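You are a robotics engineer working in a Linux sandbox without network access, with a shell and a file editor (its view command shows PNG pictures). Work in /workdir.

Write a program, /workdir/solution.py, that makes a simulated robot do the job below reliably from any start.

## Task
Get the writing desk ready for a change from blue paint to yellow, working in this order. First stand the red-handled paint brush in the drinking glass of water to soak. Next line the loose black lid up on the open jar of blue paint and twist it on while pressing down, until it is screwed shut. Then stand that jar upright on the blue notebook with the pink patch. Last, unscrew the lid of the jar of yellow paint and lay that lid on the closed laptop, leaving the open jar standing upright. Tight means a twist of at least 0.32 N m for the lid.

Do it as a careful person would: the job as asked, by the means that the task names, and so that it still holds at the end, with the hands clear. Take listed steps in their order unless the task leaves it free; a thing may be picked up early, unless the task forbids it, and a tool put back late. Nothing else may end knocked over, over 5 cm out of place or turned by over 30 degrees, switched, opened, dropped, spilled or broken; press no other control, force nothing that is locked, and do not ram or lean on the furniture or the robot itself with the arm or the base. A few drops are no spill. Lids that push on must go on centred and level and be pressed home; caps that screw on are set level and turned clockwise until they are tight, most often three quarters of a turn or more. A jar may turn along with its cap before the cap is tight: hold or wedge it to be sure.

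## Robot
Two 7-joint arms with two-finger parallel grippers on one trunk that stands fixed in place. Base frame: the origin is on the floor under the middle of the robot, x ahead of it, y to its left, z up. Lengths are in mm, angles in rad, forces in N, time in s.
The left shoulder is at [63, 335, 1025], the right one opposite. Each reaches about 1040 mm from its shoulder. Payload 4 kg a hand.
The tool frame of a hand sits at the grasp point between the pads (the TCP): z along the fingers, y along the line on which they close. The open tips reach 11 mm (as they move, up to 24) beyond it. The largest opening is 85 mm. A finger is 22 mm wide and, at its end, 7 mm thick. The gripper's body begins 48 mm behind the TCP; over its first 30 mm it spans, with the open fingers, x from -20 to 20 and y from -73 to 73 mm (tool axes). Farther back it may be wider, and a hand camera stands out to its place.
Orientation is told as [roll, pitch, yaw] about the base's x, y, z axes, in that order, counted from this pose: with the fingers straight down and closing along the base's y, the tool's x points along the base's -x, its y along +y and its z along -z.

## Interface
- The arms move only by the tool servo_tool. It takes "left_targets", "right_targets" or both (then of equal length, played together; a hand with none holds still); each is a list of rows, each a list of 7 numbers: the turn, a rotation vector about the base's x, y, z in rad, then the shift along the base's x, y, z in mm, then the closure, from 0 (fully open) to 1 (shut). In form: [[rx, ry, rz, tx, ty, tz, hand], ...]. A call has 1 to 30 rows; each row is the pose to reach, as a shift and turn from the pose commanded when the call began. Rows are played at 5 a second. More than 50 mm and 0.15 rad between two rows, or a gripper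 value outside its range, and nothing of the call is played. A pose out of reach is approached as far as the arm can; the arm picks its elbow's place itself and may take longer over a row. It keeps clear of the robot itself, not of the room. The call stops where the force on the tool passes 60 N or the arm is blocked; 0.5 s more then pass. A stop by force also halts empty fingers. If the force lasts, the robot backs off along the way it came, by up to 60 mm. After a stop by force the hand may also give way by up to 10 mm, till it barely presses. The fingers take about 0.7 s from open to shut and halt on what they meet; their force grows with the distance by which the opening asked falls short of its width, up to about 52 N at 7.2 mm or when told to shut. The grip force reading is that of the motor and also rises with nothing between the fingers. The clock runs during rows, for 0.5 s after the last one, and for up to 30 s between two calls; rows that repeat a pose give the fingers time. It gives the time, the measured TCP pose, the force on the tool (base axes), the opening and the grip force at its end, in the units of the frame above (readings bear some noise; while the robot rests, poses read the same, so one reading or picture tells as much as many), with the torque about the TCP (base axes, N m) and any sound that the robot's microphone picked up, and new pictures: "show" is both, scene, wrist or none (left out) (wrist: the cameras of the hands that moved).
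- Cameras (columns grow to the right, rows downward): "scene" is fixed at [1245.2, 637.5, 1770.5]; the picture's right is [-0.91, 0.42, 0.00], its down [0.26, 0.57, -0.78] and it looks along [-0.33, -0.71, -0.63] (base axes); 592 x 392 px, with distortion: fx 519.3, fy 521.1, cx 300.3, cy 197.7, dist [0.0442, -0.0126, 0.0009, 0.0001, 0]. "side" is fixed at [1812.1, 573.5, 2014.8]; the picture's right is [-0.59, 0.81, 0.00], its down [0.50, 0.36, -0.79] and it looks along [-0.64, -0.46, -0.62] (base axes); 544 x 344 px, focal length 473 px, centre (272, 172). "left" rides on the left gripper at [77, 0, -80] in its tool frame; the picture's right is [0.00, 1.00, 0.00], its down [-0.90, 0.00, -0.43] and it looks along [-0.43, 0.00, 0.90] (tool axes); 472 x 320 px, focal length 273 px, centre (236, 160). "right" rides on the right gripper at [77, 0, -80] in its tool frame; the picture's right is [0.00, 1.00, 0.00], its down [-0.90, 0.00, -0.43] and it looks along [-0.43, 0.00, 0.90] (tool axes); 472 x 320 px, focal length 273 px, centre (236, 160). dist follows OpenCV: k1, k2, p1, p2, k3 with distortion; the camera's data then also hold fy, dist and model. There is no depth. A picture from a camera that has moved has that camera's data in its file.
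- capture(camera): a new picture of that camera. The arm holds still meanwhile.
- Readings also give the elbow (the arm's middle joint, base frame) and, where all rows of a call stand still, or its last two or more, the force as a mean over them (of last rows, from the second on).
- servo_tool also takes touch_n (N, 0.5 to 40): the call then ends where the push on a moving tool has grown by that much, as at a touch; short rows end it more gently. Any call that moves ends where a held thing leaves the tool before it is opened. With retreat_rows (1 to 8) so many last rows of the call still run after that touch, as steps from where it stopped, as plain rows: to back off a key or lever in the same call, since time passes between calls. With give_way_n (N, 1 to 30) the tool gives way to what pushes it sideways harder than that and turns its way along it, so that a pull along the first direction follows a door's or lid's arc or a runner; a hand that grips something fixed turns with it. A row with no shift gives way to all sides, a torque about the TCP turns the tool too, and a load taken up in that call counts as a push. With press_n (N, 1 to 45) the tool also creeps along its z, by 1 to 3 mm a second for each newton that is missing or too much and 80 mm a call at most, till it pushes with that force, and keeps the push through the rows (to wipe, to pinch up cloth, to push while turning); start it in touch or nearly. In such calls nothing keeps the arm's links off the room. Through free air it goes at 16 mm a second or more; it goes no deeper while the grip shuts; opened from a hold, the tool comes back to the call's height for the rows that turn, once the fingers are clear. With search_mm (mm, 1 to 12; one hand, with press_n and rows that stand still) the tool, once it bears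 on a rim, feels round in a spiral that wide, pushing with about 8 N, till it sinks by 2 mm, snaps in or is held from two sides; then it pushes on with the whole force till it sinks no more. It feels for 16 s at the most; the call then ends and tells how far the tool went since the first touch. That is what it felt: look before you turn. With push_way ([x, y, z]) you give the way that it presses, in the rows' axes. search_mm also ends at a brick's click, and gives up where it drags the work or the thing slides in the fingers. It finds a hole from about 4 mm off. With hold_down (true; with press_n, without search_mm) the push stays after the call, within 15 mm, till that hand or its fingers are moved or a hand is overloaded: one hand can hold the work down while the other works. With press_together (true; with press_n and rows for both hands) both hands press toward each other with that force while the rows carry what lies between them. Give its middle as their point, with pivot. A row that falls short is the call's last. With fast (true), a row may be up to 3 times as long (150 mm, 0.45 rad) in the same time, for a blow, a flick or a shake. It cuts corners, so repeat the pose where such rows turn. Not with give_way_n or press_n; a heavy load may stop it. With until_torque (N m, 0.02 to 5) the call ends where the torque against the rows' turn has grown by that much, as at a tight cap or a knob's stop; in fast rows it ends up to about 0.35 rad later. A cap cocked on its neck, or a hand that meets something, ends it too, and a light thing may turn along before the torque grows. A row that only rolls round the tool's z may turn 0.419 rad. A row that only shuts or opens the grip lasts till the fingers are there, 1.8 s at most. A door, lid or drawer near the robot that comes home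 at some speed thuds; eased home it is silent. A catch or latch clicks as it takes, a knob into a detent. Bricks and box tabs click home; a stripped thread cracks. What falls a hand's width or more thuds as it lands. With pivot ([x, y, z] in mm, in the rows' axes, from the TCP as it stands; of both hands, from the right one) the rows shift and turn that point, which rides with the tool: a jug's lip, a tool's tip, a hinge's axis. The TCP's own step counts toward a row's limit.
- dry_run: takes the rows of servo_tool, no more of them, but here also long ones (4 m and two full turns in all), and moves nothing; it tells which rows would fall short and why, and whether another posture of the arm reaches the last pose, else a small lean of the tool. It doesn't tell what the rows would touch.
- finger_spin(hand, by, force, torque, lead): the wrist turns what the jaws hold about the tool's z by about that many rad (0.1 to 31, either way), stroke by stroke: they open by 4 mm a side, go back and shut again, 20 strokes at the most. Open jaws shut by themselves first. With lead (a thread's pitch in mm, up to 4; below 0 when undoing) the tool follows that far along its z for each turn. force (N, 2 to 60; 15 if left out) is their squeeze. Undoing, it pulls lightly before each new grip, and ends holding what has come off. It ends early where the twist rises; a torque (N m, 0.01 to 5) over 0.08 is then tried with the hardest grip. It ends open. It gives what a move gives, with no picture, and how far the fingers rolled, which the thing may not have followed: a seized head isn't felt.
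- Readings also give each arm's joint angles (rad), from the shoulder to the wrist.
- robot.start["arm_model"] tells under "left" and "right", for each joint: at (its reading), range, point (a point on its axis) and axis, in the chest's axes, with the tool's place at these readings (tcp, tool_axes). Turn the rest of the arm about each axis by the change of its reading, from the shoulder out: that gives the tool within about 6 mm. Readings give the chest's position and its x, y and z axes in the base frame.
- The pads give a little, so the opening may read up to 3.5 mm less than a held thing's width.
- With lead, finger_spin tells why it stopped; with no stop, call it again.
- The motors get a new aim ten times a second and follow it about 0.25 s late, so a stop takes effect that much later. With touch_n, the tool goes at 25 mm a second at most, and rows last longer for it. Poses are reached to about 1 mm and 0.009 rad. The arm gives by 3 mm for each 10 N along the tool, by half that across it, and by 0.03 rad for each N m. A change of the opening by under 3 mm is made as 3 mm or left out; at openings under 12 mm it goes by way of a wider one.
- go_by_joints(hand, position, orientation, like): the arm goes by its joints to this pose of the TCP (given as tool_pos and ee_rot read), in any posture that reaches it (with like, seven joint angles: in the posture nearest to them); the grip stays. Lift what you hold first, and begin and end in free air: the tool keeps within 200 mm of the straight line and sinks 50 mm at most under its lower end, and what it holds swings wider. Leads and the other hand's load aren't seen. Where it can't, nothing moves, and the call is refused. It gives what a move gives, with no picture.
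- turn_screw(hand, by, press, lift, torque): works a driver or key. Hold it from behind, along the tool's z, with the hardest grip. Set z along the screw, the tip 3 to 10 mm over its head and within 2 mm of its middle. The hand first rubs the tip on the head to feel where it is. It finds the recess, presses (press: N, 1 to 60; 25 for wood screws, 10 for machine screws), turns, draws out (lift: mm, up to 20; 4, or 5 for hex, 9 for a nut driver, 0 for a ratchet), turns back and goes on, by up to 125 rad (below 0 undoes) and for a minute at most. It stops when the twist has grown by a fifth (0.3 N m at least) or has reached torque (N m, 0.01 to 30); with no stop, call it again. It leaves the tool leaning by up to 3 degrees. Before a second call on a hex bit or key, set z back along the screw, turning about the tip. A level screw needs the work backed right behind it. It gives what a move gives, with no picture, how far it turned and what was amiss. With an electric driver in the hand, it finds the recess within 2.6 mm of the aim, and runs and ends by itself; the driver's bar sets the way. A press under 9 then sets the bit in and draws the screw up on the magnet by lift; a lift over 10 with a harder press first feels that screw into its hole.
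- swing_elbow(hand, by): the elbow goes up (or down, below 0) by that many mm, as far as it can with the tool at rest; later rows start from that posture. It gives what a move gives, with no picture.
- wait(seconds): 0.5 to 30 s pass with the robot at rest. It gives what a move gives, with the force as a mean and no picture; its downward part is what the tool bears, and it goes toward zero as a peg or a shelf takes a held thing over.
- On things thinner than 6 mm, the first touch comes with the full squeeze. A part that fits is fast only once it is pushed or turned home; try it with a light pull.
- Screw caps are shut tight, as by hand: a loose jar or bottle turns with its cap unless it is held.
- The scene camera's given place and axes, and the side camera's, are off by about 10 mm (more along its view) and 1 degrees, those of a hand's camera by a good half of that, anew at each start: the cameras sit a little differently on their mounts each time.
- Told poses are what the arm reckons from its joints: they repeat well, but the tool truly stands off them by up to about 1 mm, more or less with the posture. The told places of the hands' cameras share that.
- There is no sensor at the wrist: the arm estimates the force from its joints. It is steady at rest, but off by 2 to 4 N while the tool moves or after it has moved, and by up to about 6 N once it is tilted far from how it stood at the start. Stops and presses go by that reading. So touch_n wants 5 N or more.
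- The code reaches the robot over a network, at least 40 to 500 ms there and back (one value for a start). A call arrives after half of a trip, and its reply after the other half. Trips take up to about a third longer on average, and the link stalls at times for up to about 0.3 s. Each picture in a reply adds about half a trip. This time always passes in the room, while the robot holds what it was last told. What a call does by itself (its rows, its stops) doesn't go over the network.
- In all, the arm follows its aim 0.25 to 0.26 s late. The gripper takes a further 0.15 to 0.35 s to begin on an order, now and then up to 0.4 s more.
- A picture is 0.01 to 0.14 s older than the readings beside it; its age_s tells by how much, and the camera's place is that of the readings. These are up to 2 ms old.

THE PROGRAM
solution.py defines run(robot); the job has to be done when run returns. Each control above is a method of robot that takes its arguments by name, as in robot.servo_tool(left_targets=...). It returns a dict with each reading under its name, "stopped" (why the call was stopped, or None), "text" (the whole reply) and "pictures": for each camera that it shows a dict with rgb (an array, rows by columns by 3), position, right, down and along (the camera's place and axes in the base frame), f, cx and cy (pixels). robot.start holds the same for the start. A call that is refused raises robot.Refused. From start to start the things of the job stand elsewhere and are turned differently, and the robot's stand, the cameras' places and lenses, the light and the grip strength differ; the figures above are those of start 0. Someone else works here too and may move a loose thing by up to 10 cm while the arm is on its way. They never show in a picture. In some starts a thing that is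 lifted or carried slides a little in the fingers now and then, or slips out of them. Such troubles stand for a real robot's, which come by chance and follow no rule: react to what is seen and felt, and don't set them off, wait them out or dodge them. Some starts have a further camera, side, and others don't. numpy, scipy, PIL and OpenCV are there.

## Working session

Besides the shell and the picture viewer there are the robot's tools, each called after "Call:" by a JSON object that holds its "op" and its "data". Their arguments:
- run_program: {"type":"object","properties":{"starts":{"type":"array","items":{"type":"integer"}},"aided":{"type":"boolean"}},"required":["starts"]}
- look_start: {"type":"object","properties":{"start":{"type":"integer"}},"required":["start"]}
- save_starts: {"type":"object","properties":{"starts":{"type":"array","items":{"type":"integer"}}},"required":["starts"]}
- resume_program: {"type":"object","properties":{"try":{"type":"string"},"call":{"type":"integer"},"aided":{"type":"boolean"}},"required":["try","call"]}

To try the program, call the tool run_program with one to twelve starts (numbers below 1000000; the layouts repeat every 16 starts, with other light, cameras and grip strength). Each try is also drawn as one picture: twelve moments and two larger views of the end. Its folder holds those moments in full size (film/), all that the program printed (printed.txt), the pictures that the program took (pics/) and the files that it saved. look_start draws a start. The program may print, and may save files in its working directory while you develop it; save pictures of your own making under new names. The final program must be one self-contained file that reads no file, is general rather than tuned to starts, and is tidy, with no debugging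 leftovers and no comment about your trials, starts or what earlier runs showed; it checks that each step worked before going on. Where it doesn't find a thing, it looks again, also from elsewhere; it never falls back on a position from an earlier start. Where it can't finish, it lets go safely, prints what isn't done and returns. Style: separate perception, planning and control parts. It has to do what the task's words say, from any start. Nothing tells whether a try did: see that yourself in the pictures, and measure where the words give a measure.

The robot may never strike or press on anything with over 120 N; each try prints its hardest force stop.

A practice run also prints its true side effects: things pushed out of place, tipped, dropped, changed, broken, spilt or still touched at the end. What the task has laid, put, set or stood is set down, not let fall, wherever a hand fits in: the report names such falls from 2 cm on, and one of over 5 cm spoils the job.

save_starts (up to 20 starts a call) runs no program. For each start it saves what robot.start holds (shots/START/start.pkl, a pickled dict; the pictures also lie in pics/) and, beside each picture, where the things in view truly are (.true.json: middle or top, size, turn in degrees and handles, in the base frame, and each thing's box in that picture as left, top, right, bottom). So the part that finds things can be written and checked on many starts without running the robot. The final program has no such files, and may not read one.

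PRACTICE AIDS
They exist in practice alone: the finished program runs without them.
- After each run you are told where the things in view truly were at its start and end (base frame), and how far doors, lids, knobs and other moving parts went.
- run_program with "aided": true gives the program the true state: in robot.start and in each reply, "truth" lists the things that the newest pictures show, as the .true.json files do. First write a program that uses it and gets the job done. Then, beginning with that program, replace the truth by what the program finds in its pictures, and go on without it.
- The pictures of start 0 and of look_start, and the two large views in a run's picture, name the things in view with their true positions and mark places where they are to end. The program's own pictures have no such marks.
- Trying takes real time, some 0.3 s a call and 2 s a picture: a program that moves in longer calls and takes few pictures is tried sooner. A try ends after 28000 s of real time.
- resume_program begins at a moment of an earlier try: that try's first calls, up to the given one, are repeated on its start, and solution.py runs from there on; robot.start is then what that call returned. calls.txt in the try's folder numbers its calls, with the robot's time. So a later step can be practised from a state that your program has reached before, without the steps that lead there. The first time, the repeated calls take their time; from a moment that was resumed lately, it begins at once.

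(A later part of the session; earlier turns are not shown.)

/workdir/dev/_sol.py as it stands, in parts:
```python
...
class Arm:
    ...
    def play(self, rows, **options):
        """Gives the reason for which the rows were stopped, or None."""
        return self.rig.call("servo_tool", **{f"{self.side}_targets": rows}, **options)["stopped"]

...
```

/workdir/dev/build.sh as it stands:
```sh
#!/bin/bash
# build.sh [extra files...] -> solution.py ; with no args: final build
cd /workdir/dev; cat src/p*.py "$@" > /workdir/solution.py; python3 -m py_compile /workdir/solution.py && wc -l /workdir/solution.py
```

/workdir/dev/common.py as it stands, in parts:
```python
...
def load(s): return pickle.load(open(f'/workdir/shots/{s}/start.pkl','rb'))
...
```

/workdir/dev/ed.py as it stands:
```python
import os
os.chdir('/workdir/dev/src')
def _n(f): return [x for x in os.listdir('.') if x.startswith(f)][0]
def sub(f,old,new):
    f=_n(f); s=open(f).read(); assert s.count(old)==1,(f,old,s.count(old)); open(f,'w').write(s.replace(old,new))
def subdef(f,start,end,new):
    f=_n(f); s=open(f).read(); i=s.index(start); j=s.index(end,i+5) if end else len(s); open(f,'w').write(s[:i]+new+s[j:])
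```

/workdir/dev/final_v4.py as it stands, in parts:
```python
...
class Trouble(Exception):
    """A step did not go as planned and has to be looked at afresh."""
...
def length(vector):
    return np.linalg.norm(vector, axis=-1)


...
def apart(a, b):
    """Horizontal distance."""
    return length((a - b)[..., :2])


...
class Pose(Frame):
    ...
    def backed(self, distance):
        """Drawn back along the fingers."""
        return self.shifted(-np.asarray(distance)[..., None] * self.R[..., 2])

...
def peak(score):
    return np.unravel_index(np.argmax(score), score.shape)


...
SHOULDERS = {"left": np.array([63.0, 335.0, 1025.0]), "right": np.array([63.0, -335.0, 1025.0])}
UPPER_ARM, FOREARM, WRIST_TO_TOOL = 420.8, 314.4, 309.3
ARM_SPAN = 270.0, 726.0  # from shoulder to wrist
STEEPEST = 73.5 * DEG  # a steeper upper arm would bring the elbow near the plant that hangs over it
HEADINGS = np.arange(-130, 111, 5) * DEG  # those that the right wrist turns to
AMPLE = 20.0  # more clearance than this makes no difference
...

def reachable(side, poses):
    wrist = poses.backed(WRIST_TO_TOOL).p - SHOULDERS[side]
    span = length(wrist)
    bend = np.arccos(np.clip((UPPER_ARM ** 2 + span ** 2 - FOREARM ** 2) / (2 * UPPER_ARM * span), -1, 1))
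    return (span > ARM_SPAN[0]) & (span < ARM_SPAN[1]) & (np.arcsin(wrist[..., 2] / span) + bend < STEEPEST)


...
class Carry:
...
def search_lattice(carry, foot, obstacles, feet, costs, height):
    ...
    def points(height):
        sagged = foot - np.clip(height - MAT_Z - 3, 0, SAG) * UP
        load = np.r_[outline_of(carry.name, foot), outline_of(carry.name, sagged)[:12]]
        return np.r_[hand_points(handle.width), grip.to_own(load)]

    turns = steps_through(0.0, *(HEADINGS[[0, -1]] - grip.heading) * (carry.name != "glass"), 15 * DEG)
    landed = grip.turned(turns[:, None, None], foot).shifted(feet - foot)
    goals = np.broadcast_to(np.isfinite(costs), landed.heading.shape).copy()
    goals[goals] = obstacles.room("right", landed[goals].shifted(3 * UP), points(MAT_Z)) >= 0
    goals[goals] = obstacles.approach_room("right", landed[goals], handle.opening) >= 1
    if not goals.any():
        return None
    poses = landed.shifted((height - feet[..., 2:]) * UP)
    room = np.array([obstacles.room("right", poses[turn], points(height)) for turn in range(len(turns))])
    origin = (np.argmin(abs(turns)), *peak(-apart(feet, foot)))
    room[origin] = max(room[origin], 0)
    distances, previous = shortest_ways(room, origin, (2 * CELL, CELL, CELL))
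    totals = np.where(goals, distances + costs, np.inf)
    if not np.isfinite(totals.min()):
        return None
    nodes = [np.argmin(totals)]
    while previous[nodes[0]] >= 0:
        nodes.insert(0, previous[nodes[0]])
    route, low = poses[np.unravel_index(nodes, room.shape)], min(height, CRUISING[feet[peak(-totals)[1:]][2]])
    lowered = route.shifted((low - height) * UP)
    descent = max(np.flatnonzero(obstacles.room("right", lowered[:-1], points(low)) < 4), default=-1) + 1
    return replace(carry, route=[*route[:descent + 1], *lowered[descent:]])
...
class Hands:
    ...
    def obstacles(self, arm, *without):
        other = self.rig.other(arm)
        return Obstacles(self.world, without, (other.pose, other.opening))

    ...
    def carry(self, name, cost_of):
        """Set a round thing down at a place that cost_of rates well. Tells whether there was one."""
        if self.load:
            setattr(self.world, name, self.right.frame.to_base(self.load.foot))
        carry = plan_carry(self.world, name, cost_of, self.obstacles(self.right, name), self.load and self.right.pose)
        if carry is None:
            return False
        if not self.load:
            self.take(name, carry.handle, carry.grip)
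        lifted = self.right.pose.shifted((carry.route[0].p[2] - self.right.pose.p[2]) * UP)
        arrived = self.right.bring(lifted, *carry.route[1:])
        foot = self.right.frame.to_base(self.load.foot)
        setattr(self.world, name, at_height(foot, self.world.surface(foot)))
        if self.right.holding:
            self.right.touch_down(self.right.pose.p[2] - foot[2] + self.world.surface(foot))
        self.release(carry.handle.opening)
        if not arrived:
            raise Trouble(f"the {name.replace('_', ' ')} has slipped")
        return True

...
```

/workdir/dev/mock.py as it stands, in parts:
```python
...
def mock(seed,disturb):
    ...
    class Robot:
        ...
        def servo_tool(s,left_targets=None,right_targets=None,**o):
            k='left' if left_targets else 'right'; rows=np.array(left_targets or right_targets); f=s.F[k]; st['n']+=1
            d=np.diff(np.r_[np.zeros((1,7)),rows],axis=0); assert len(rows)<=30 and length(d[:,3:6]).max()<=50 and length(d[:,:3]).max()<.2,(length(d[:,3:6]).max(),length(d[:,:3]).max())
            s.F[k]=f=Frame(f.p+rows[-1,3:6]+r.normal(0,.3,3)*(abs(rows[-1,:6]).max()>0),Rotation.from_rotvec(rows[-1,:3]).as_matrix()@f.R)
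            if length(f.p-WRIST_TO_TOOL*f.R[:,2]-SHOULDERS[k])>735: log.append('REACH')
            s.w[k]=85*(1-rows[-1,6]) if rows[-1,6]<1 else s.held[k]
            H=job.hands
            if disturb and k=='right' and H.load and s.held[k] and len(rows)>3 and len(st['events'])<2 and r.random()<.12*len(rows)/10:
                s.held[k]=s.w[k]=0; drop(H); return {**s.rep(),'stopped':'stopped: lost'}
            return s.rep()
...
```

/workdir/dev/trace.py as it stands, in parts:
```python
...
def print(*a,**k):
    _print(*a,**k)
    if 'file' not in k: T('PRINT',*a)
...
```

View /workdir/runs/056_start6105/film.png

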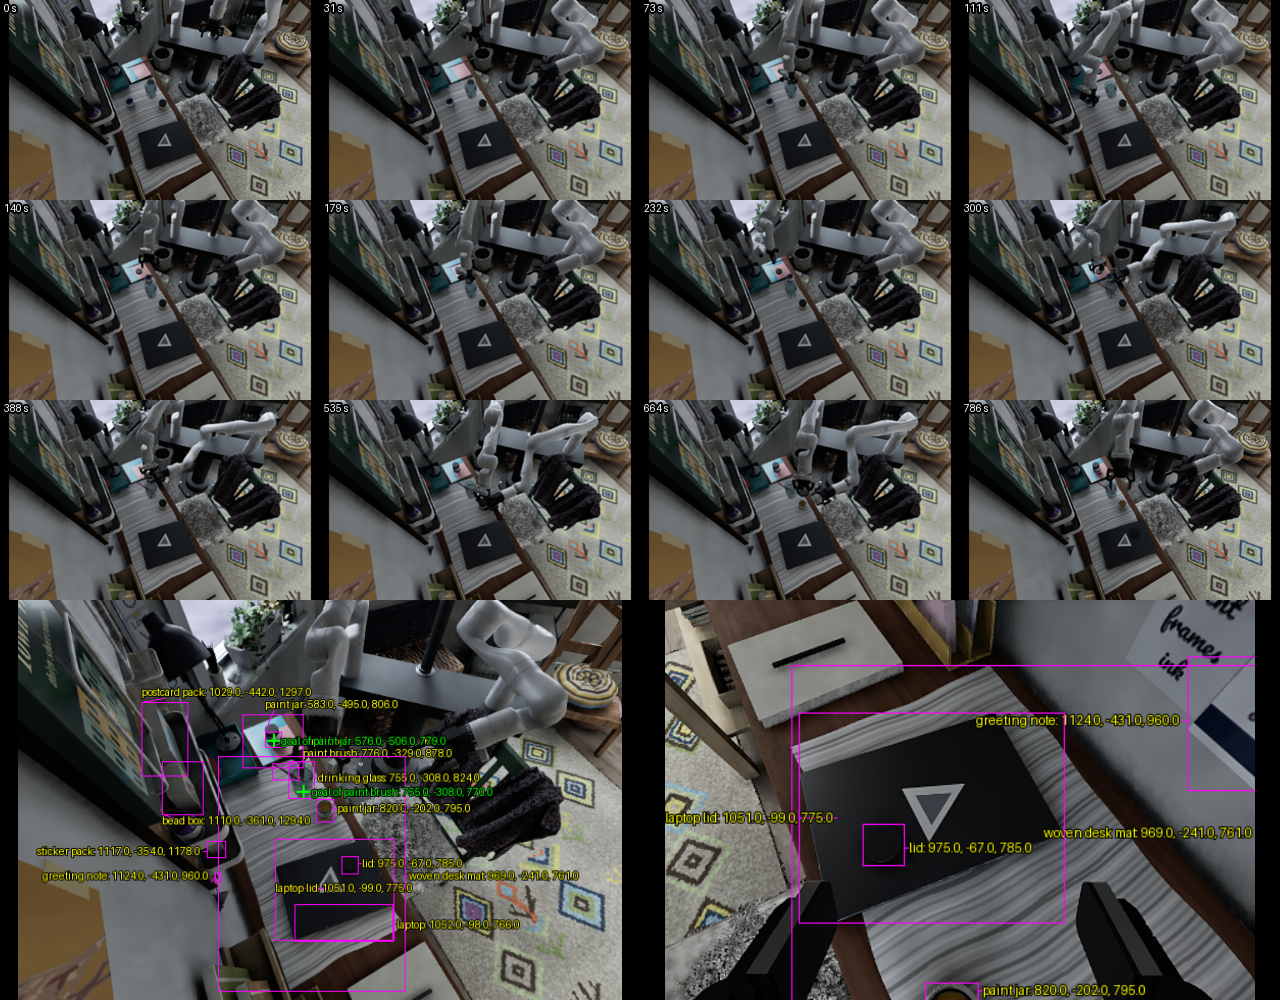

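```bash
cd /workdir; ls runs/056_start6105 runs/056_start6105/pics | grep -v json | tr '\n' ' '; echo; sed -n 345,400p runs/056_start6105/calls.txt | tr '\n' ';' | sed 's/servo_tool/s/g'; cat dev/sh.py
```

```text
runs/056_start6105: calls.txt film film.png pics printed.txt solution.py  runs/056_start6105/pics: 000_left.png 000_right.png 000_scene.png 000_side.png 002_right.png 010_left.png 012_left.png 015_left.png 017_left.png 021_left.png 023_right.png 026_right.png 028_right.png 031_right.png 033_right.png 035_right.png 039_right.png 066_right.png 095_left.png 097_right.png 100_right.png 102_right.png 104_right.png 106_right.png 109_right.png 113_right.png 131_left.png 133_right.png 136_right.png 138_right.png 140_right.png 142_right.png 144_right.png 148_right.png 155_left.png 159_left.png 164_left.png 166_right.png 169_right.png 171_right.png 173_right.png 175_right.png 177_right.png 183_right.png 186_right.png 189_right.png 248_left.png 251_right.png 253_right.png 255_right.png 257_right.png 259_right.png 261_right.png 265_right.png 289_left.png 291_right.png 293_right.png 295_right.png 298_right.png 300_right.png 302_right.png 307_right.png 310_right.png 375_left.png 377_right.png 379_right.png 381_right.png 383_right.png 385_right.png 387_right.png 393_right.png 396_right.png 427_right.png 470_left.png 472_right.png 474_right.png 476_right.png 479_right.png 481_right.png 483_right.png 
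345 626.8 s capture;346 630.3 s s;347 633.8 s s;348 635.9 s s;349 637.9 s s;350 638.1 s capture;351 640.6 s s;352 642.9 s s;353 643.0 s capture;354 644.6 s s;355 649.2 s s;356 651.4 s s;357 655.4 s s;358 656.8 s s;359 659.8 s s;360 662.5 s s;361 663.9 s s;362 665.4 s s;363 666.8 s s;364 668.2 s s;365 669.7 s s;366 671.1 s s;367 672.5 s s;368 674.0 s s;369 675.4 s s;370 676.9 s s;371 678.4 s s;372 679.8 s s;373 681.6 s s;374 682.5 s s;375 683.3 s s;376 684.1 s s;377 685.0 s s;378 686.0 s s;379 687.5 s s;380 689.7 s s;381 696.5 s s;382 698.4 s s;383 698.6 s capture;384 703.1 s s;385 705.2 s s;386 706.3 s s;387 707.7 s s;388 709.2 s s;389 710.6 s s;390 712.0 s s;391 713.5 s s;392 715.0 s s;393 716.5 s s;394 717.9 s s;395 719.3 s s;396 720.8 s s;397 722.2 s s;398 723.6 s s;399 725.1 s s;400 726.5 s s;import sys,glob,cv2
from common import *
# usage: sh.py out cols scale files...
out,cols,scale=sys.argv[1],int(sys.argv[2]),float(sys.argv[3])
ims=[]
for f in sys.argv[4:]:
    im=cv2.imread(f)[...,::-1].copy()
    cv2.putText(im,os.path.basename(f)[:-4],(3,12),0,0.4,(255,255,0),1)
    ims.append(im)
sheet(ims,cols,'/workdir/view/'+out+'.png',scale)
```

```bash
cd /workdir/dev; P=../runs/056_start6105/pics; python3 sh.py s6105 3 0.9 $P/307_right.png $P/310_right.png $P/375_left.png $P/385_right.png $P/393_right.png $P/396_right.png; python3 - <<E
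import json
for n in ('307_right','310_right','393_right','396_right'):
    d=json.load(open('$P/'+n+'.json')); print(n,{k:d[k] for k in d if k in('position','along')})
E
```

```text
307_right {'position': [855.8, -193.3, 1024.5], 'along': [-0.2241, -0.0644, -0.9725]}
310_right {'position': [855.8, -193.5, 1024.8], 'along': [-0.2236, -0.0641, -0.9726]}
393_right {'position': [833.5, -193.4, 1028.7], 'along': [-0.1032, -0.0739, -0.9919]}
396_right {'position': [833.6, -193.7, 1029.1], 'along': [-0.1026, -0.0736, -0.992]}
```

View /workdir/view/s6105.png

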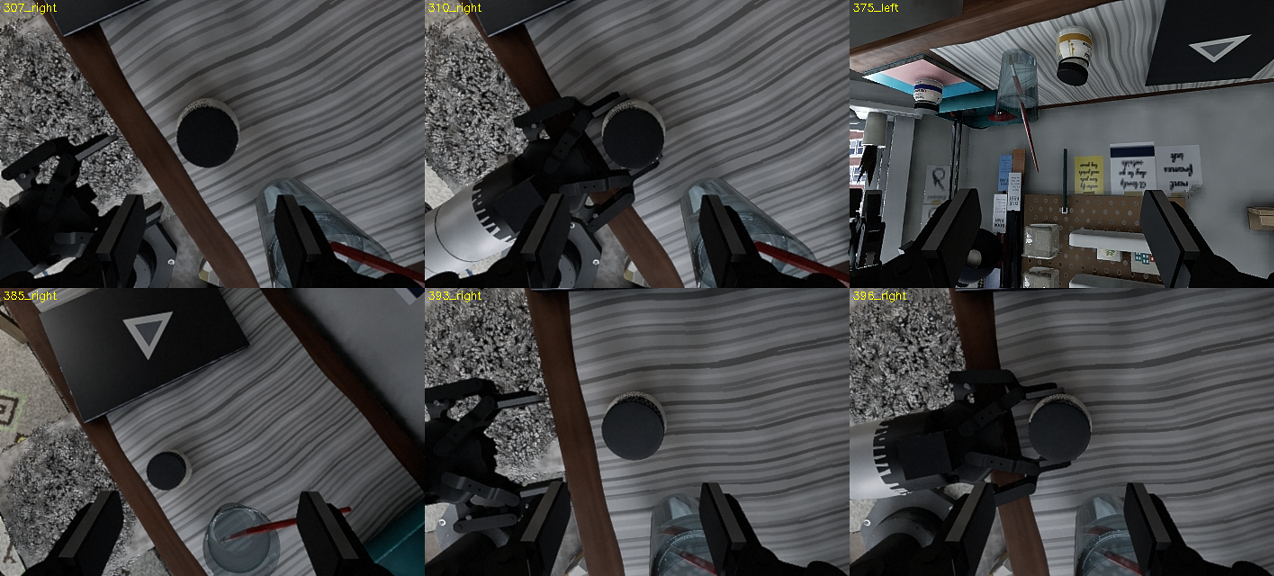

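```bash
cd /workdir; cat > solution.py <<E
def run(robot):
    print(robot.start["text"][:1500])
    for camera in ("right", "left", "scene"):
        robot.capture(camera=camera)
E
```

```text
(no output)
```

Call:
{"op": "resume_program", "data": {"try": "056_start6105", "call": 319}}

```text
start 6105: the program ran to its end; ended at 586 s after 3 calls; force stops 0; side effects: open jar/cap is still touched; picture: runs/057_start6105/film.png
truly, at the start (base frame, mm): paint brush middle [504.0, -497.0, 776.0], turned -135.0 degrees; paint jar middle [875.0, -419.0, 795.0], turned 171.0 degrees; notebook middle [576.0, -506.0, 766.0], turned 138.0 degrees; paint jar middle [821.0, -198.0, 795.0], turned 135.0 degrees; laptop middle [1052.0, -98.0, 766.0], turned -53.0 degrees; desk lamp arm middle [657.0, -702.0, 1034.0], turned to -0.3 degrees (shut -10.0, open 80.0); desk lamp switch middle [633.0, -634.0, 795.0], turned to -0.0 degrees (shut 0.0, open 50.0); potted snake plant middle [410.0, -812.0, 895.0], turned 135.0 degrees; charm drawing middle [603.0, -843.0, 1009.0], turned 171.0 degrees; desk lamp middle [653.0, -660.0, 789.0], turned 135.0 degrees; stone middle [340.0, -778.0, 807.0], turned 171.0 degrees; desk lamp head middle [719.0, -646.0, 1223.0], turned to 0.0 degrees (shut -50.0, open 10.0); charm drawing middle [602.0, -843.0, 1145.0], turned 171.0 degrees; lid middle [651.0, -354.0, 769.0], turned 135.0 degrees; desk tray middle [721.0, -644.0, 783.0], turned 135.0 degrees; window planter middle [141.0, -726.0, 915.0], turned 171.0 degrees
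truly, at the end (base frame, mm): paint brush middle [776.0, -329.0, 878.0], turned -129.0 degrees; paint jar middle [583.0, -495.0, 806.0], turned -135.0 degrees; notebook middle [576.0, -506.0, 766.0], turned 138.0 degrees; paint jar middle [821.0, -199.0, 795.0], turned 134.0 degrees; laptop middle [1052.0, -98.0, 766.0], turned -53.0 degrees; lid middle [819.0, -202.0, 905.0], turned 51.0 degrees; drinking glass middle [755.0, -308.0, 824.0], turned 31.0 degrees; woven desk mat middle [969.0, -241.0, 761.0], its own corners [[1349.0, -122.0, 761.0], [1094.0, 138.0, 761.0], [593.0, -350.0, 761.0], [848.0, -610.0, 761.0]], 100% lying open; laptop lid middle [1051.0, -99.0, 775.0], turned to -0.0 degrees (shut 0.0, open 105.0); writing desk drawer middle [1023.0, -101.0, 669.0], slid to 0.0 (shut 0.0, open 270.0); brush pen middle [962.0, -543.0, 995.0], turned -135.0 degrees; lid middle [583.0, -495.0, 836.0], turned -88.0 degrees; greeting note middle [1124.0, -431.0, 960.0], turned -135.0 degrees; reminder note middle [1032.0, -523.0, 977.0], turned -135.0 degrees; pin box middle [1039.0, -431.0, 1168.0], turned -135.0 degrees; fleece seat pad middle [699.0, 102.0, 471.0]
truly, parts that move: desk lamp arm turns from -10 (shut) to 80 (open) degrees: -0.3 at the start, -0.3 to -0.3 on the way, -0.3 at the end; desk lamp switch turns from 0 (shut) to 50 (open) degrees: -0 at the start, -0 to -0 on the way, -0 at the end; desk lamp head turns from -50 (shut) to 10 (open) degrees: 0 at the start, 0 to 0.1 on the way, 0.1 at the end; binder clip jaw turns from 0 (shut) to 30 (open) degrees: -0 at the start, -0 to -0 on the way, -0 at the end; binder clip jaw turns from 0 (shut) to 30 (open) degrees: -0 at the start, -0 to -0 on the way, -0 at the end; binder clip jaw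 turns from 0 (shut) to 30 (open) degrees: -0 at the start, -0 to -0 on the way, -0 at the end; binder clip jaw turns from 0 (shut) to 30 (open) degrees: -0 at the start, -0 to -0 on the way, -0 at the end; binder clip jaw turns from 0 (shut) to 30 (open) degrees: -0 at the start, -0 to -0 on the way, -0 at the end
clock: 585.1
left_tool_pos: [752.6, -131.4, 796.2]
left_ee_rot: [0.026, -1.487, -0.813]
left_ft_force: [2.8, 1.5, -1.7]
left_ft_torque: [-0.21, -0.23, -0.32]
left_grip_width: 78.8
left_gripper_force: 0.0
left_joint angles: [0.948, 1.564, 0.887, 1.403, -0.033, -1.222, 2.258]
left_elbow: [312.1, -6.9, 1023.1]
right_tool_pos: [816.5, -203.6, 922.9]
right_ee_rot: [0.002, 0.216, -2.532]
right_ft_force: [-0.5, 0.2, -0.7]
right_ft_torque: [0.05, 0.02, 0.08]
right_grip_width: 50.8
right_gripper_force: 48.6
right_joint angles: [0.122, 1.279, -0.105, 0.04, 0.007, 1.628, 0.468]
right_elbow: [459.9, -286.0, 1146.0]
right hand out of reach, approached as far as the arm can: row 2 (row 2: joint 4 at its end (1 is at the shoulder); short by 11.0 mm and 0.0 rad)
right joints allow a turn about the tool's z of: [3.491, -2.443]
chest position: [0.1, 0.1, 1024.8]
chest axes: [[1.0, 0.0, 0.0], [0.0, 1.0, 0.0], [0.0, 0.0, 1.0]]
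```

```bash
cd /workdir; cp dev/final_v4.py solution.py; ls runs | tail -2
```

```text
056_start6190
057_start6105
```

```bash
cd /workdir/dev; cmp ../solution.py final_v4.py && echo same; python3 - <<E
from ed import *
sub('p3','''def reachable(side, poses):
    wrist = poses.backed(WRIST_TO_TOOL).p - SHOULDERS[side]
''','''def wrist_offset(side, poses):
    return poses.backed(WRIST_TO_TOOL).p - SHOULDERS[side]


def reachable(side, poses):
    wrist = wrist_offset(side, poses)
''')
sub('p3','''    room = np.array([obstacles.room("right", poses[turn], points(height)) for turn in range(len(turns))])
    origin = (np.argmin(abs(turns)), *peak(-apart(feet, foot)))
''','''    origin = (np.argmin(abs(turns)), *peak(-apart(feet, foot)))
    if length(wrist_offset("right", poses[origin])) > FULL_STRETCH:
        return None
    room = np.array([obstacles.room("right", poses[turn], points(height)) for turn in range(len(turns))])
''')
sub('p3','''ARM_SPAN = 270.0, 726.0  # from shoulder to wrist
''','''ARM_SPAN = 270.0, 726.0  # from shoulder to wrist
FULL_STRETCH = UPPER_ARM + FOREARM + 3  # a lift may stretch the arm so far, falling a little short
''')
sub('p5','''raise Trouble(f"the {name.replace('_', ' ')} has slipped")''','''raise Trouble(f"the {name.replace('_', ' ')} has slipped or was held up on the way")''')
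E
sed -i "s/>735: log.append('REACH')/>739: log.append('REACH')/" mock.py; export OMP_NUM_THREADS=1; python3 -c "import lib"; 
(python3 mock.py 1145 1017 1161 $(seq 1177 16 1370) > /tmp/m4.txt 2>&1 &); timeout 560 python3 mock.py $(seq 1200 1231) > /tmp/m5.txt 2>&1; cut -c1-220 /tmp/m4.txt; grep -c DONE /tmp/m5.txt; wc -l /tmp/m5.txt; grep -E "REACH|FAILED|<|NOWAY" /tmp/m5.txt
```

```text
same
1145 L9 g(383,120) b(390,283) [lid lid t8 z35>(151,108)] [blue jar t20 z12>(264,87)] lean-27 [blue jar t0 z35>(136,130)] [lid lid t12 z16>(284,71)] [lid lid t48 z157>(711,83)] DONE 20s
1017 L9 g(386,110) b(396,273) [lid lid t8 z35>(153,112)] [blue jar t20 z12>(268,78)] lean-43 [blue jar t0 z35>(142,119)] [lid lid t12 z16>(284,77)] [lid lid t48 z157>(711,75)] DONE 18s
1161 L9 g(389,120) b(396,284) [lid lid t0 z35>(155,122)] [blue jar t20 z12>(271,87)] lean-21 [blue jar t4 z35>(130,129)] [lid lid t18 z17>(284,76)] [lid lid t48 z157>(712,86)] DONE 22s
1177 L9 g(389,119) b(395,283) [lid lid t0 z35>(157,120)] [blue jar t20 z12>(272,84)] lean-36 [blue jar t0 z35>(143,124)] [lid lid t12 z17>(290,70)] [lid lid t48 z157>(705,95)] DONE 19s
1193 L9 g(392,114) b(400,277) [lid lid t8 z35>(157,113)] [blue jar t20 z12>(262,80)] lean-53 [blue jar t0 z35>(136,123)] [lid lid t12 z17>(289,80)] [lid lid t48 z101>(717,89)] DONE 17s
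1209 L9 g(387,112) b(395,275) [lid lid t8 z35>(154,115)] [blue jar t20 z12>(269,80)] lean-17 [blue jar t4 z35>(129,122)] [lid lid t12 z16>(284,80)] [lid lid t48 z157>(712,77)] DONE 17s
1225 L9 g(392,123) b(399,286) [lid lid t8 z35>(158,121)] [blue jar t20 z12>(272,76)] lean-22 [blue jar t0 z35>(145,132)] [lid lid t12 z16>(308,78)] [lid lid t48 z101>(721,103)] DONE 19s
1241 L9 g(380,121) b(385,284) [lid lid t8 z35>(151,104)] [blue jar t48 z12>(258,75)] lean-55 [blue jar t0 z35>(132,132)] [lid lid t12 z16>(279,77)] [lid lid t48 z101>(706,102)] DONE 21s
1257 L9 g(382,115) b(389,279) [lid lid t8 z35>(149,116)] [blue jar t20 z12>(262,81)] lean-32 [blue jar t0 z35>(136,124)] [lid lid t18 z17>(309,69)] [lid lid t48 z101>(709,96)] DONE 23s
1273 L9 g(384,117) b(391,280) [lid lid t0 z35>(148,120)] [blue jar t20 z12>(266,86)] lean-52 [blue jar t4 z35>(126,127)] [lid lid t12 z17>(298,70)] [lid lid t48 z157>(711,82)] DONE 23s
1289 L9 g(389,126) b(394,289) [lid lid t8 z35>(158,124)] [blue jar t20 z12>(269,79)] lean-49 [blue jar t0 z35>(130,134)] [lid lid t12 z17>(289,79)] [lid lid t48 z101>(717,104)] DONE 20s
1305 L9 g(385,119) b(392,282) [lid lid t8 z35>(157,106)] [blue jar t24 z12>(267,86)] lean-30 [blue jar t8 z35>(129,126)] [lid lid t12 z16>(287,69)] [lid lid t48 z101>(714,95)] DONE 18s
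1321 L9 g(385,127) b(390,291) [lid lid t0 z35>(153,126)] [blue jar t36 z12>(260,83)] lean-52 [blue jar t0 z35>(134,138)] [yell jar t12 z12>(509,71)] [lid lid t12 z16>(269,71)] [lid lid t48 z101>(712,109)] DONE 21s
1337 L9 g(389,117) b(398,281) [lid lid t0 z35>(155,120)] [blue jar t20 z12>(272,83)] lean-38 [blue jar t0 z35>(131,136)] [lid lid t18 z16>(315,69)] [lid lid t48 z101>(714,95)] DONE 16s
1353 L9 g(388,121) b(394,284) [lid lid t8 z35>(153,123)] [blue jar t20 z12>(269,76)] lean-35 [blue jar t0 z35>(128,131)] [lid lid t18 z16>(285,77)] [lid lid t48 z101>(715,101)] DONE 18s
1369 L9 g(385,118) b(393,282) [lid lid t8 z35>(153,118)] [blue jar t20 z12>(265,81)] lean-44 [blue jar t0 z35>(126,136)] [lid lid t18 z16>(312,72)] [lid lid t48 z101>(711,98)] DONE 18s
32
32 /tmp/m5.txt
```

```bash
cd /workdir/dev; ./build.sh; cp ../solution.py final_v5.py; awk 'length>120' ../solution.py | wc -l; diff final_v4.py final_v5.py
```

```text
1841 /workdir/solution.py
0
709a710
> FULL_STRETCH = UPPER_ARM + FOREARM + 3  # a lift may stretch the arm so far, falling a little short
736a738,741
> def wrist_offset(side, poses):
>     return poses.backed(WRIST_TO_TOOL).p - SHOULDERS[side]
> 
> 
738c743
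<     wrist = poses.backed(WRIST_TO_TOOL).p - SHOULDERS[side]
---
>     wrist = wrist_offset(side, poses)
1023d1027
<     room = np.array([obstacles.room("right", poses[turn], points(height)) for turn in range(len(turns))])
1024a1029,1031
>     if length(wrist_offset("right", poses[origin])) > FULL_STRETCH:
>         return None
>     room = np.array([obstacles.room("right", poses[turn], points(height)) for turn in range(len(turns))])
1511c1518
<             raise Trouble(f"the {name.replace('_', ' ')} has slipped")
---
>             raise Trouble(f"the {name.replace('_', ' ')} has slipped or was held up on the way")
```

Call:
{"op": "run_program", "data": {"starts": [7001,7026,7045,7062,7080,7103]}}

```text
start 7001: the program ran to its end; ended at 664 s after 376 calls; force stops 0; side effects: none; picture: runs/058_start7001/film.png
truly, at the start (base frame, mm): paint brush middle [504.0, -497.0, 776.0], turned -135.0 degrees; paint jar middle [875.0, -419.0, 795.0], turned 171.0 degrees; notebook middle [576.0, -506.0, 766.0], turned 138.0 degrees; paint jar middle [821.0, -198.0, 795.0], turned 135.0 degrees; laptop middle [1052.0, -98.0, 766.0], turned -53.0 degrees; desk lamp arm middle [657.0, -702.0, 1034.0], turned to -0.3 degrees (shut -10.0, open 80.0); desk lamp head middle [719.0, -646.0, 1223.0], turned to 0.0 degrees (shut -50.0, open 10.0); charm drawing middle [602.0, -843.0, 1145.0], turned 171.0 degrees; potted snake plant middle [410.0, -812.0, 895.0], turned 135.0 degrees; charm drawing middle [603.0, -843.0, 1009.0], turned 171.0 degrees; stone middle [340.0, -778.0, 807.0], turned 171.0 degrees; desk lamp switch middle [633.0, -634.0, 795.0], turned to -0.0 degrees (shut 0.0, open 50.0); window planter middle [141.0, -726.0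, 915.0], turned 171.0 degrees; desk lamp middle [653.0, -660.0, 789.0], turned 135.0 degrees; fair pass middle [798.0, -692.0, 1285.0], turned -135.0 degrees; fair pass middle [812.0, -706.0, 1220.0], turned -135.0 degrees
truly, at the end (base frame, mm): paint brush middle [801.0, -362.0, 878.0], turned -102.0 degrees; water glass top [782.0, -339.0, 770.0], turned 28.0 degrees; paint jar middle [583.0, -495.0, 806.0], turned -115.0 degrees; notebook middle [576.0, -506.0, 766.0], turned 138.0 degrees; paint jar middle [820.0, -199.0, 795.0], turned 134.0 degrees; laptop middle [1052.0, -98.0, 766.0], turned -53.0 degrees; pin box middle [1039.0, -431.0, 1168.0], turned -135.0 degrees; sticker pack middle [1117.0, -354.0, 1178.0], turned -135.0 degrees; drinking glass middle [782.0, -339.0, 823.0], turned 28.0 degrees; woven desk mat middle [969.0, -241.0, 761.0], its own corners [[1349.0, -122.0, 761.0], [1094.0, 138.0, 761.0], [596.0, -351.0, 761.0], [848.0, -610.0, 761.0]], 100% lying open; lid middle [978.0, -62.0, 785.0], turned 85.0 degrees; bead box middle [1110.0, -361.0, 1294.0], turned -135.0 degrees; postcard pack middle [1029.0, -442.0, 1297.0], turned -135.0 degrees; greeting note middle [1124.0, -431.0, 960.0], turned -135.0 degrees; binder clip jaw middle [910.0, -555.0, 1139.0], turned to -0.0 degrees (shut 0.0, open 30.0); laptop lid middle [1051.0, -99.0, 775.0], turned to -0.0 degrees (shut 0.0, open 105.0)
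truly, parts that move: desk lamp arm turns from -10 (shut) to 80 (open) degrees: -0.3 at the start, -0.3 to -0.3 on the way, -0.3 at the end; desk lamp head turns from -50 (shut) to 10 (open) degrees: 0 at the start, 0 to 0.3 on the way, 0.3 at the end; desk lamp switch turns from 0 (shut) to 50 (open) degrees: -0 at the start, -0 to -0 on the way, -0 at the end; binder clip jaw turns from 0 (shut) to 30 (open) degrees: -0 at the start, -0 to -0 on the way, -0 at the end; binder clip jaw turns from 0 (shut) to 30 (open) degrees: -0 at the start, -0 to -0 on the way, -0 at the end; binder clip jaw turns from 0 (shut) to 30 (open) degrees: -0 at the start, -0 to -0 on the way, -0 at the end; binder clip jaw turns from 0 (shut) to 30 (open) degrees: -0 at the start, -0 to -0 on the way, -0 at the end; binder clip jaw turns from 0 (shut) to 30 (open) degrees: -0 at the start, -0 to -0 on the way, -0 at the end
All steps are done.

start 7026: the program ran to its end; ended at 497 s after 271 calls; force stops 0; side effects: none; picture: runs/058_start7026/film.png
truly, at the start (base frame, mm): paint brush middle [469.0, -532.0, 776.0], turned -135.0 degrees; water glass top [769.0, -486.0, 770.0], turned -90.0 degrees; paint jar middle [740.0, -310.0, 795.0], turned -47.0 degrees; notebook middle [541.0, -541.0, 766.0], turned 138.0 degrees; paint jar middle [785.0, -234.0, 795.0], turned 135.0 degrees; laptop middle [1040.0, -145.0, 766.0], turned -162.0 degrees; desk lamp arm middle [621.0, -737.0, 1034.0], turned to -0.3 degrees (shut -10.0, open 80.0); desk lamp head middle [683.0, -682.0, 1223.0], turned to 0.0 degrees (shut -50.0, open 10.0); charm drawing middle [567.0, -878.0, 1145.0], turned 171.0 degrees; potted snake plant middle [375.0, -847.0, 895.0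], turned 135.0 degrees; charm drawing middle [568.0, -878.0, 1009.0], turned 171.0 degrees; desk lamp switch middle [598.0, -670.0, 795.0], turned to -0.0 degrees (shut 0.0, open 50.0); lid middle [786.0, -234.0, 826.0], turned 135.0 degrees; stone middle [305.0, -813.0, 807.0], turned 171.0 degrees; charm drawing middle [566.0, -878.0, 1284.0], turned 171.0 degrees; lid middle [617.0, -388.0, 769.0], turned 133.0 degrees
truly, at the end (base frame, mm): paint brush middle [781.0, -513.0, 878.0], turned -168.0 degrees; water glass top [769.0, -486.0, 770.0], turned -90.0 degrees; paint jar middle [549.0, -522.0, 806.0], turned -35.0 degrees; notebook middle [541.0, -541.0, 766.0], turned 138.0 degrees; paint jar middle [785.0, -235.0, 795.0], turned 134.0 degrees; laptop middle [1040.0, -145.0, 766.0], turned -162.0 degrees; pin box middle [1004.0, -467.0, 1168.0], turned -135.0 degrees; sticker pack middle [1082.0, -389.0, 1178.0], turned -135.0 degrees; lid middle [944.0, -136.0, 785.0], turned 53.0 degrees; woven desk mat middle [934.0, -276.0, 761.0], its own corners [[1313.0, -157.0, 761.0], [1058.0, 103.0, 761.0], [559.0, -385.0, 761.0], [812.0, -645.0, 761.0]], 100% lying open; bead box middle [1075.0, -396.0, 1294.0], turned -135.0 degrees; postcard pack middle [993.0, -477.0, 1297.0], turned -135.0 degrees; greeting note middle [1089.0, -466.0, 960.0], turned -135.0 degrees; binder clip jaw middle [875.0, -590.0, 1139.0], turned to -0.0 degrees (shut 0.0, open 30.0); brush pen middle [926.0, -578.0, 995.0], turned -135.0 degrees; laptop lid middle [1040.0, -143.0, 775.0], turned to -0.0 degrees (shut 0.0, open 105.0)
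truly, parts that move: desk lamp arm turns from -10 (shut) to 80 (open) degrees: -0.3 at the start, -0.3 to -0.3 on the way, -0.3 at the end; desk lamp head turns from -50 (shut) to 10 (open) degrees: 0 at the start, 0 to 0.2 on the way, 0.2 at the end; desk lamp switch turns from 0 (shut) to 50 (open) degrees: -0 at the start, -0 to -0 on the way, -0 at the end; binder clip jaw turns from 0 (shut) to 30 (open) degrees: -0 at the start, -0 to -0 on the way, -0 at the end; binder clip jaw turns from 0 (shut) to 30 (open) degrees: -0 at the start, -0 to -0 on the way, -0 at the end; binder clip jaw turns from 0 (shut) to 30 (open) degrees: -0 at the start, -0 to -0 on the way, -0 at the end; binder clip jaw turns from 0 (shut) to 30 (open) degrees: -0 at the start, -0 to -0 on the way, -0 at the end; laptop lid turns from 0 (shut) to 105 (open) degrees: -0 at the start, -0 to -0 on the way, -0 at the end
All steps are done.

start 7045: the program ran to its end; ended at 2 s after 1 calls; force stops 0; side effects: plant chain tuft10b is still touched; picture: runs/058_start7045/film.png
truly, at the start (base frame, mm): paint brush middle [398.0, -462.0, 776.0], turned -135.0 degrees; water glass top [714.0, -416.0, 770.0], turned 89.0 degrees; paint jar middle [639.0, -337.0, 795.0], turned -148.0 degrees; notebook middle [470.0, -470.0, 766.0], turned 138.0 degrees; paint jar middle [715.0, -163.0, 795.0], turned 135.0 degrees; laptop middle [916.0, -237.0, 766.0], turned -136.0 degrees; desk lamp arm middle [551.0, -667.0, 1034.0], turned to -0.3 degrees (shut -10.0, open 80.0); desk lamp head middle [613.0, -611.0, 1223.0], turned to 0.0 degrees (shut -50.0, open 10.0); potted snake plant middle [304.0, -776.0, 895.0], turned 135.0 degrees; desk lamp switch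 middle [527.0, -599.0, 795.0], turned to -0.0 degrees (shut 0.0, open 50.0); charm drawing middle [497.0, -808.0, 1009.0], turned 171.0 degrees; charm drawing middle [496.0, -808.0, 1145.0], turned 171.0 degrees; stone middle [234.0, -742.0, 807.0], turned 171.0 degrees; desk lamp middle [547.0, -625.0, 789.0], turned 135.0 degrees; lid middle [545.0, -318.0, 769.0], turned 134.0 degrees; charm drawing middle [495.0, -807.0, 1284.0], turned 171.0 degrees
truly, at the end (base frame, mm): paint brush middle [398.0, -462.0, 776.0], turned -135.0 degrees; water glass top [714.0, -416.0, 770.0], turned 89.0 degrees; paint jar middle [639.0, -337.0, 795.0], turned -148.0 degrees; notebook middle [470.0, -470.0, 766.0], turned 138.0 degrees; paint jar middle [715.0, -163.0, 795.0], turned 135.0 degrees; laptop middle [916.0, -237.0, 766.0], turned -136.0 degrees; desk lamp arm middle [551.0, -667.0, 1034.0], turned to -0.3 degrees (shut -10.0, open 80.0); lid middle [545.0, -318.0, 769.0], turned 134.0 degrees; desk lamp head middle [613.0, -611.0, 1223.0], turned to 0.0 degrees (shut -50.0, open 10.0); desk lamp switch middle [527.0, -599.0, 795.0], turned to -0.0 degrees (shut 0.0, open 50.0); drinking glass middle [714.0, -416.0, 823.0], turned 89.0 degrees; binder clip jaw middle [781.0, -542.0, 1139.0], turned to -0.0 degrees (shut 0.0, open 30.0); binder clip middle [807.0, -523.0, 1135.0], turned 135.0 degrees; binder clip jaw middle [804.0, -520.0, 1139.0], turned to -0.0 degrees (shut 0.0, open 30.0); desk lamp middle [547.0, -625.0, 789.0], turned 135.0 degrees; desk tray middle [615.0, -608.0, 783.0], turned 135.0 degrees
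truly, parts that move: desk lamp arm turns from -10 (shut) to 80 (open) degrees: -0.3 at the start, -0.3 to -0.3 on the way, -0.3 at the end; desk lamp head turns from -50 (shut) to 10 (open) degrees: 0 at the start, 0 to 0 on the way, 0 at the end; desk lamp switch turns from 0 (shut) to 50 (open) degrees: -0 at the start, -0 to -0 on the way, -0 at the end; binder clip jaw turns from 0 (shut) to 30 (open) degrees: -0 at the start, -0 to -0 on the way, -0 at the end; binder clip jaw turns from 0 (shut) to 30 (open) degrees: -0 at the start, -0 to -0 on the way, -0 at the end
Stopping: the right hand was stopped in row 7 (right hand): the arm was blocked (upper arm on something outside); the commanded pose is now the measured one.
Not done: stand the brush in the glass; screw the lid onto the blue jar; stand the blue jar on the notebook; lay the yellow jar's lid on the laptop.

start 7062: the program ran to its end; ended at 567 s after 280 calls; force stops 0; side effects: none; picture: runs/058_start7062/film.png
truly, at the start (base frame, mm): paint brush middle [469.0, -532.0, 776.0], turned -135.0 degrees; water glass top [773.0, -496.0, 770.0], turned -15.0 degrees; paint jar middle [729.0, -351.0, 795.0], turned 154.0 degrees; notebook middle [541.0, -541.0, 766.0], turned 138.0 degrees; paint jar middle [785.0, -234.0, 795.0], turned 135.0 degrees; laptop middle [1006.0, -129.0, 766.0], turned 52.0 degrees; desk lamp arm middle [621.0, -737.0, 1034.0], turned to -0.3 degrees (shut -10.0, open 80.0); potted snake plant middle [375.0, -847.0, 895.0], turned 135.0 degrees; charm drawing middle [568.0, -878.0, 1009.0], turned 171.0 degrees; desk lamp switch middle [598.0, -670.0, 795.0], turned to -0.0 degrees (shut 0.0, open 50.0); charm drawing middle [567.0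, -878.0, 1145.0], turned 171.0 degrees; stone middle [305.0, -813.0, 807.0], turned 171.0 degrees; desk lamp head middle [683.0, -682.0, 1223.0], turned to 0.0 degrees (shut -50.0, open 10.0); desk lamp middle [617.0, -695.0, 789.0], turned 135.0 degrees; charm drawing middle [566.0, -878.0, 1284.0], turned 171.0 degrees; desk tray middle [686.0, -679.0, 783.0], turned 135.0 degrees
truly, at the end (base frame, mm): paint brush middle [784.0, -523.0, 878.0], turned -166.0 degrees; water glass top [773.0, -496.0, 770.0], turned -15.0 degrees; paint jar middle [555.0, -530.0, 806.0], turned -161.0 degrees; notebook middle [541.0, -541.0, 766.0], turned 138.0 degrees; paint jar middle [785.0, -234.0, 795.0], turned 135.0 degrees; laptop middle [1006.0, -129.0, 766.0], turned 52.0 degrees; pin box middle [1004.0, -467.0, 1168.0], turned -135.0 degrees; sticker pack middle [1082.0, -389.0, 1178.0], turned -135.0 degrees; lid middle [915.0, -165.0, 785.0], turned 57.0 degrees; woven desk mat middle [934.0, -276.0, 761.0], its own corners [[1313.0, -157.0, 761.0], [1058.0, 103.0, 761.0], [559.0, -386.0, 761.0], [812.0, -645.0, 761.0]], 100% lying open; bead box middle [1075.0, -396.0, 1294.0], turned -135.0 degrees; laptop lid middle [1008.0, -131.0, 775.0], turned to -0.0 degrees (shut 0.0, open 105.0); postcard pack middle [993.0, -477.0, 1297.0], turned -135.0 degrees; greeting note middle [1089.0, -466.0, 960.0], turned -135.0 degrees; binder clip jaw middle [875.0, -590.0, 1139.0], turned to -0.0 degrees (shut 0.0, open 30.0); brush pen middle [926.0, -578.0, 995.0], turned -135.0 degrees
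truly, parts that move: desk lamp arm turns from -10 (shut) to 80 (open) degrees: -0.3 at the start, -0.3 to -0.3 on the way, -0.3 at the end; desk lamp switch turns from 0 (shut) to 50 (open) degrees: -0 at the start, -0 to -0 on the way, -0 at the end; desk lamp head turns from -50 (shut) to 10 (open) degrees: 0 at the start, 0 to 0.1 on the way, 0.1 at the end; binder clip jaw turns from 0 (shut) to 30 (open) degrees: -0 at the start, -0 to -0 on the way, -0 at the end; binder clip jaw turns from 0 (shut) to 30 (open) degrees: -0 at the start, -0 to -0 on the way, -0 at the end; laptop lid turns from 0 (shut) to 105 (open) degrees: -0 at the start, -0 to -0 on the way, -0 at the end; binder clip jaw turns from 0 (shut) to 30 (open) degrees: -0 at the start, -0 to -0 on the way, -0 at the end; binder clip jaw turns from 0 (shut) to 30 (open) degrees: -0 at the start, -0 to -0 on the way, -0 at the end
All steps are done.

start 7080: the program ran to its end; ended at 579 s after 288 calls; force stops 0; side effects: none; picture: runs/058_start7080/film.png
truly, at the start (base frame, mm): paint brush middle [469.0, -532.0, 776.0], turned -135.0 degrees; water glass top [742.0, -434.0, 770.0], turned 134.0 degrees; paint jar middle [771.0, -332.0, 795.0], turned 120.0 degrees; notebook middle [541.0, -541.0, 766.0], turned 138.0 degrees; paint jar middle [785.0, -234.0, 795.0], turned 135.0 degrees; laptop middle [1014.0, -208.0, 766.0], turned 146.0 degrees; desk lamp arm middle [621.0, -737.0, 1034.0], turned to -0.3 degrees (shut -10.0, open 80.0); desk lamp head middle [683.0, -682.0, 1223.0], turned to 0.0 degrees (shut -50.0, open 10.0); desk lamp switch middle [598.0, -670.0, 795.0], turned to -0.0 degrees (shut 0.0, open 50.0); lid middle [616.0, -389.0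, 769.0], turned 134.0 degrees; charm drawing middle [567.0, -878.0, 1145.0], turned 171.0 degrees; lid middle [786.0, -234.0, 826.0], turned 135.0 degrees; charm drawing middle [568.0, -878.0, 1009.0], turned 171.0 degrees; fair pass middle [763.0, -728.0, 1285.0], turned -135.0 degrees; fair pass middle [777.0, -742.0, 1220.0], turned -135.0 degrees; fair pass middle [800.0, -694.0, 1250.0], turned -135.0 degrees
truly, at the end (base frame, mm): paint brush middle [770.0, -444.0, 878.0], turned -105.0 degrees; water glass top [742.0, -434.0, 770.0], turned 134.0 degrees; paint jar middle [553.0, -529.0, 806.0], turned 89.0 degrees; notebook middle [541.0, -541.0, 766.0], turned 138.0 degrees; paint jar middle [785.0, -235.0, 795.0], turned 134.0 degrees; laptop middle [1014.0, -208.0, 766.0], turned 146.0 degrees; lid middle [894.0, -206.0, 785.0], turned 70.0 degrees; pin box middle [1004.0, -467.0, 1168.0], turned -135.0 degrees; sticker pack middle [1082.0, -389.0, 1178.0], turned -135.0 degrees; woven desk mat middle [934.0, -276.0, 761.0], its own corners [[1313.0, -157.0, 761.0], [1058.0, 103.0, 761.0], [558.0, -386.0, 761.0], [812.0, -645.0, 761.0]], 100% lying open; drinking glass middle [742.0, -434.0, 823.0], turned 134.0 degrees; laptop lid middle [1015.0, -206.0, 775.0], turned to -0.0 degrees (shut 0.0, open 105.0); bead box middle [1075.0, -396.0, 1294.0], turned -135.0 degrees; postcard pack middle [993.0, -477.0, 1297.0], turned -135.0 degrees; greeting note middle [1089.0, -466.0, 960.0], turned -135.0 degrees; binder clip jaw middle [875.0, -590.0, 1139.0], turned to -0.0 degrees (shut 0.0, open 30.0)
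truly, parts that move: desk lamp arm turns from -10 (shut) to 80 (open) degrees: -0.3 at the start, -0.3 to -0.3 on the way, -0.3 at the end; desk lamp head turns from -50 (shut) to 10 (open) degrees: 0 at the start, 0 to 0.2 on the way, 0.2 at the end; desk lamp switch turns from 0 (shut) to 50 (open) degrees: -0 at the start, -0 to -0 on the way, -0 at the end; binder clip jaw turns from 0 (shut) to 30 (open) degrees: -0 at the start, -0 to -0 on the way, -0 at the end; binder clip jaw turns from 0 (shut) to 30 (open) degrees: -0 at the start, -0 to -0 on the way, -0 at the end; binder clip jaw turns from 0 (shut) to 30 (open) degrees: -0 at the start, -0 to -0 on the way, -0 at the end; binder clip jaw turns from 0 (shut) to 30 (open) degrees: -0 at the start, -0 to -0 on the way, -0 at the end; laptop lid turns from 0 (shut) to 105 (open) degrees: -0 at the start, -0 to -0 on the way, -0 at the end
All steps are done.

start 7103: the program ran to its end; ended at 526 s after 291 calls; force stops 0; side effects: none; picture: runs/058_start7103/film.png
truly, at the start (base frame, mm): paint brush middle [504.0, -497.0, 776.0], turned -135.0 degrees; water glass top [830.0, -445.0, 770.0], turned -127.0 degrees; paint jar middle [752.0, -317.0, 795.0], turned -34.0 degrees; notebook middle [576.0, -506.0, 766.0], turned 138.0 degrees; paint jar middle [821.0, -198.0, 795.0], turned 135.0 degrees; laptop middle [1061.0, -293.0, 766.0], turned -135.0 degrees; desk lamp arm middle [657.0, -702.0, 1034.0], turned to -0.3 degrees (shut -10.0, open 80.0); potted snake plant middle [410.0, -812.0, 895.0], turned 135.0 degrees; desk lamp switch middle [633.0, -634.0, 795.0], turned to -0.0 degrees (shut 0.0, open 50.0); desk lamp head middle [719.0, -646.0, 1223.0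], turned to 0.0 degrees (shut -50.0, open 10.0); stone middle [340.0, -778.0, 807.0], turned 171.0 degrees; charm drawing middle [603.0, -843.0, 1009.0], turned 171.0 degrees; charm drawing middle [602.0, -843.0, 1145.0], turned 171.0 degrees; desk lamp middle [653.0, -660.0, 789.0], turned 135.0 degrees; lid middle [821.0, -199.0, 826.0], turned 135.0 degrees; lid middle [651.0, -353.0, 769.0], turned 135.0 degrees
truly, at the end (base frame, mm): paint brush middle [852.0, -465.0, 878.0], turned -127.0 degrees; water glass top [830.0, -445.0, 770.0], turned -127.0 degrees; paint jar middle [584.0, -488.0, 806.0], turned -3.0 degrees; notebook middle [576.0, -506.0, 766.0], turned 138.0 degrees; paint jar middle [821.0, -199.0, 795.0], turned 135.0 degrees; laptop middle [1061.0, -293.0, 766.0], turned -135.0 degrees; pin box middle [1039.0, -431.0, 1168.0], turned -135.0 degrees; sticker pack middle [1117.0, -354.0, 1178.0], turned -135.0 degrees; lid middle [960.0, -318.0, 784.0], turned 76.0 degrees; woven desk mat middle [969.0, -241.0, 761.0], its own corners [[1349.0, -122.0, 761.0], [1094.0, 138.0, 761.0], [593.0, -351.0, 761.0], [848.0, -610.0, 761.0]], 100% lying open; bead box middle [1110.0, -361.0, 1294.0], turned -135.0 degrees; postcard pack middle [1029.0, -442.0, 1297.0], turned -135.0 degrees; greeting note middle [1124.0, -431.0, 960.0], turned -135.0 degrees; binder clip jaw middle [910.0, -555.0, 1139.0], turned to -0.0 degrees (shut 0.0, open 30.0); binder clip middle [913.0, -558.0, 1135.0], turned 135.0 degrees; drinking glass middle [830.0, -445.0, 823.0], turned -127.0 degrees
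truly, parts that move: desk lamp arm turns from -10 (shut) to 80 (open) degrees: -0.3 at the start, -0.3 to -0.3 on the way, -0.3 at the end; desk lamp switch turns from 0 (shut) to 50 (open) degrees: -0 at the start, -0 to -0 on the way, -0 at the end; desk lamp head turns from -50 (shut) to 10 (open) degrees: 0 at the start, 0 to 0.1 on the way, 0.1 at the end; binder clip jaw turns from 0 (shut) to 30 (open) degrees: -0 at the start, -0 to -0 on the way, -0 at the end; binder clip jaw turns from 0 (shut) to 30 (open) degrees: -0 at the start, -0 to -0 on the way, -0 at the end; binder clip jaw turns from 0 (shut) to 30 (open) degrees: -0 at the start, -0 to -0 on the way, -0 at the end; laptop lid turns from 0 (shut) to 105 (open) degrees: -0 at the start, -0 to -0 on the way, -0 at the end; writing desk drawer slides from 0 (shut) to 270 (open) mm: 0 at the start, 0 to 0 on the way, 0 at the end
All steps are done.
```

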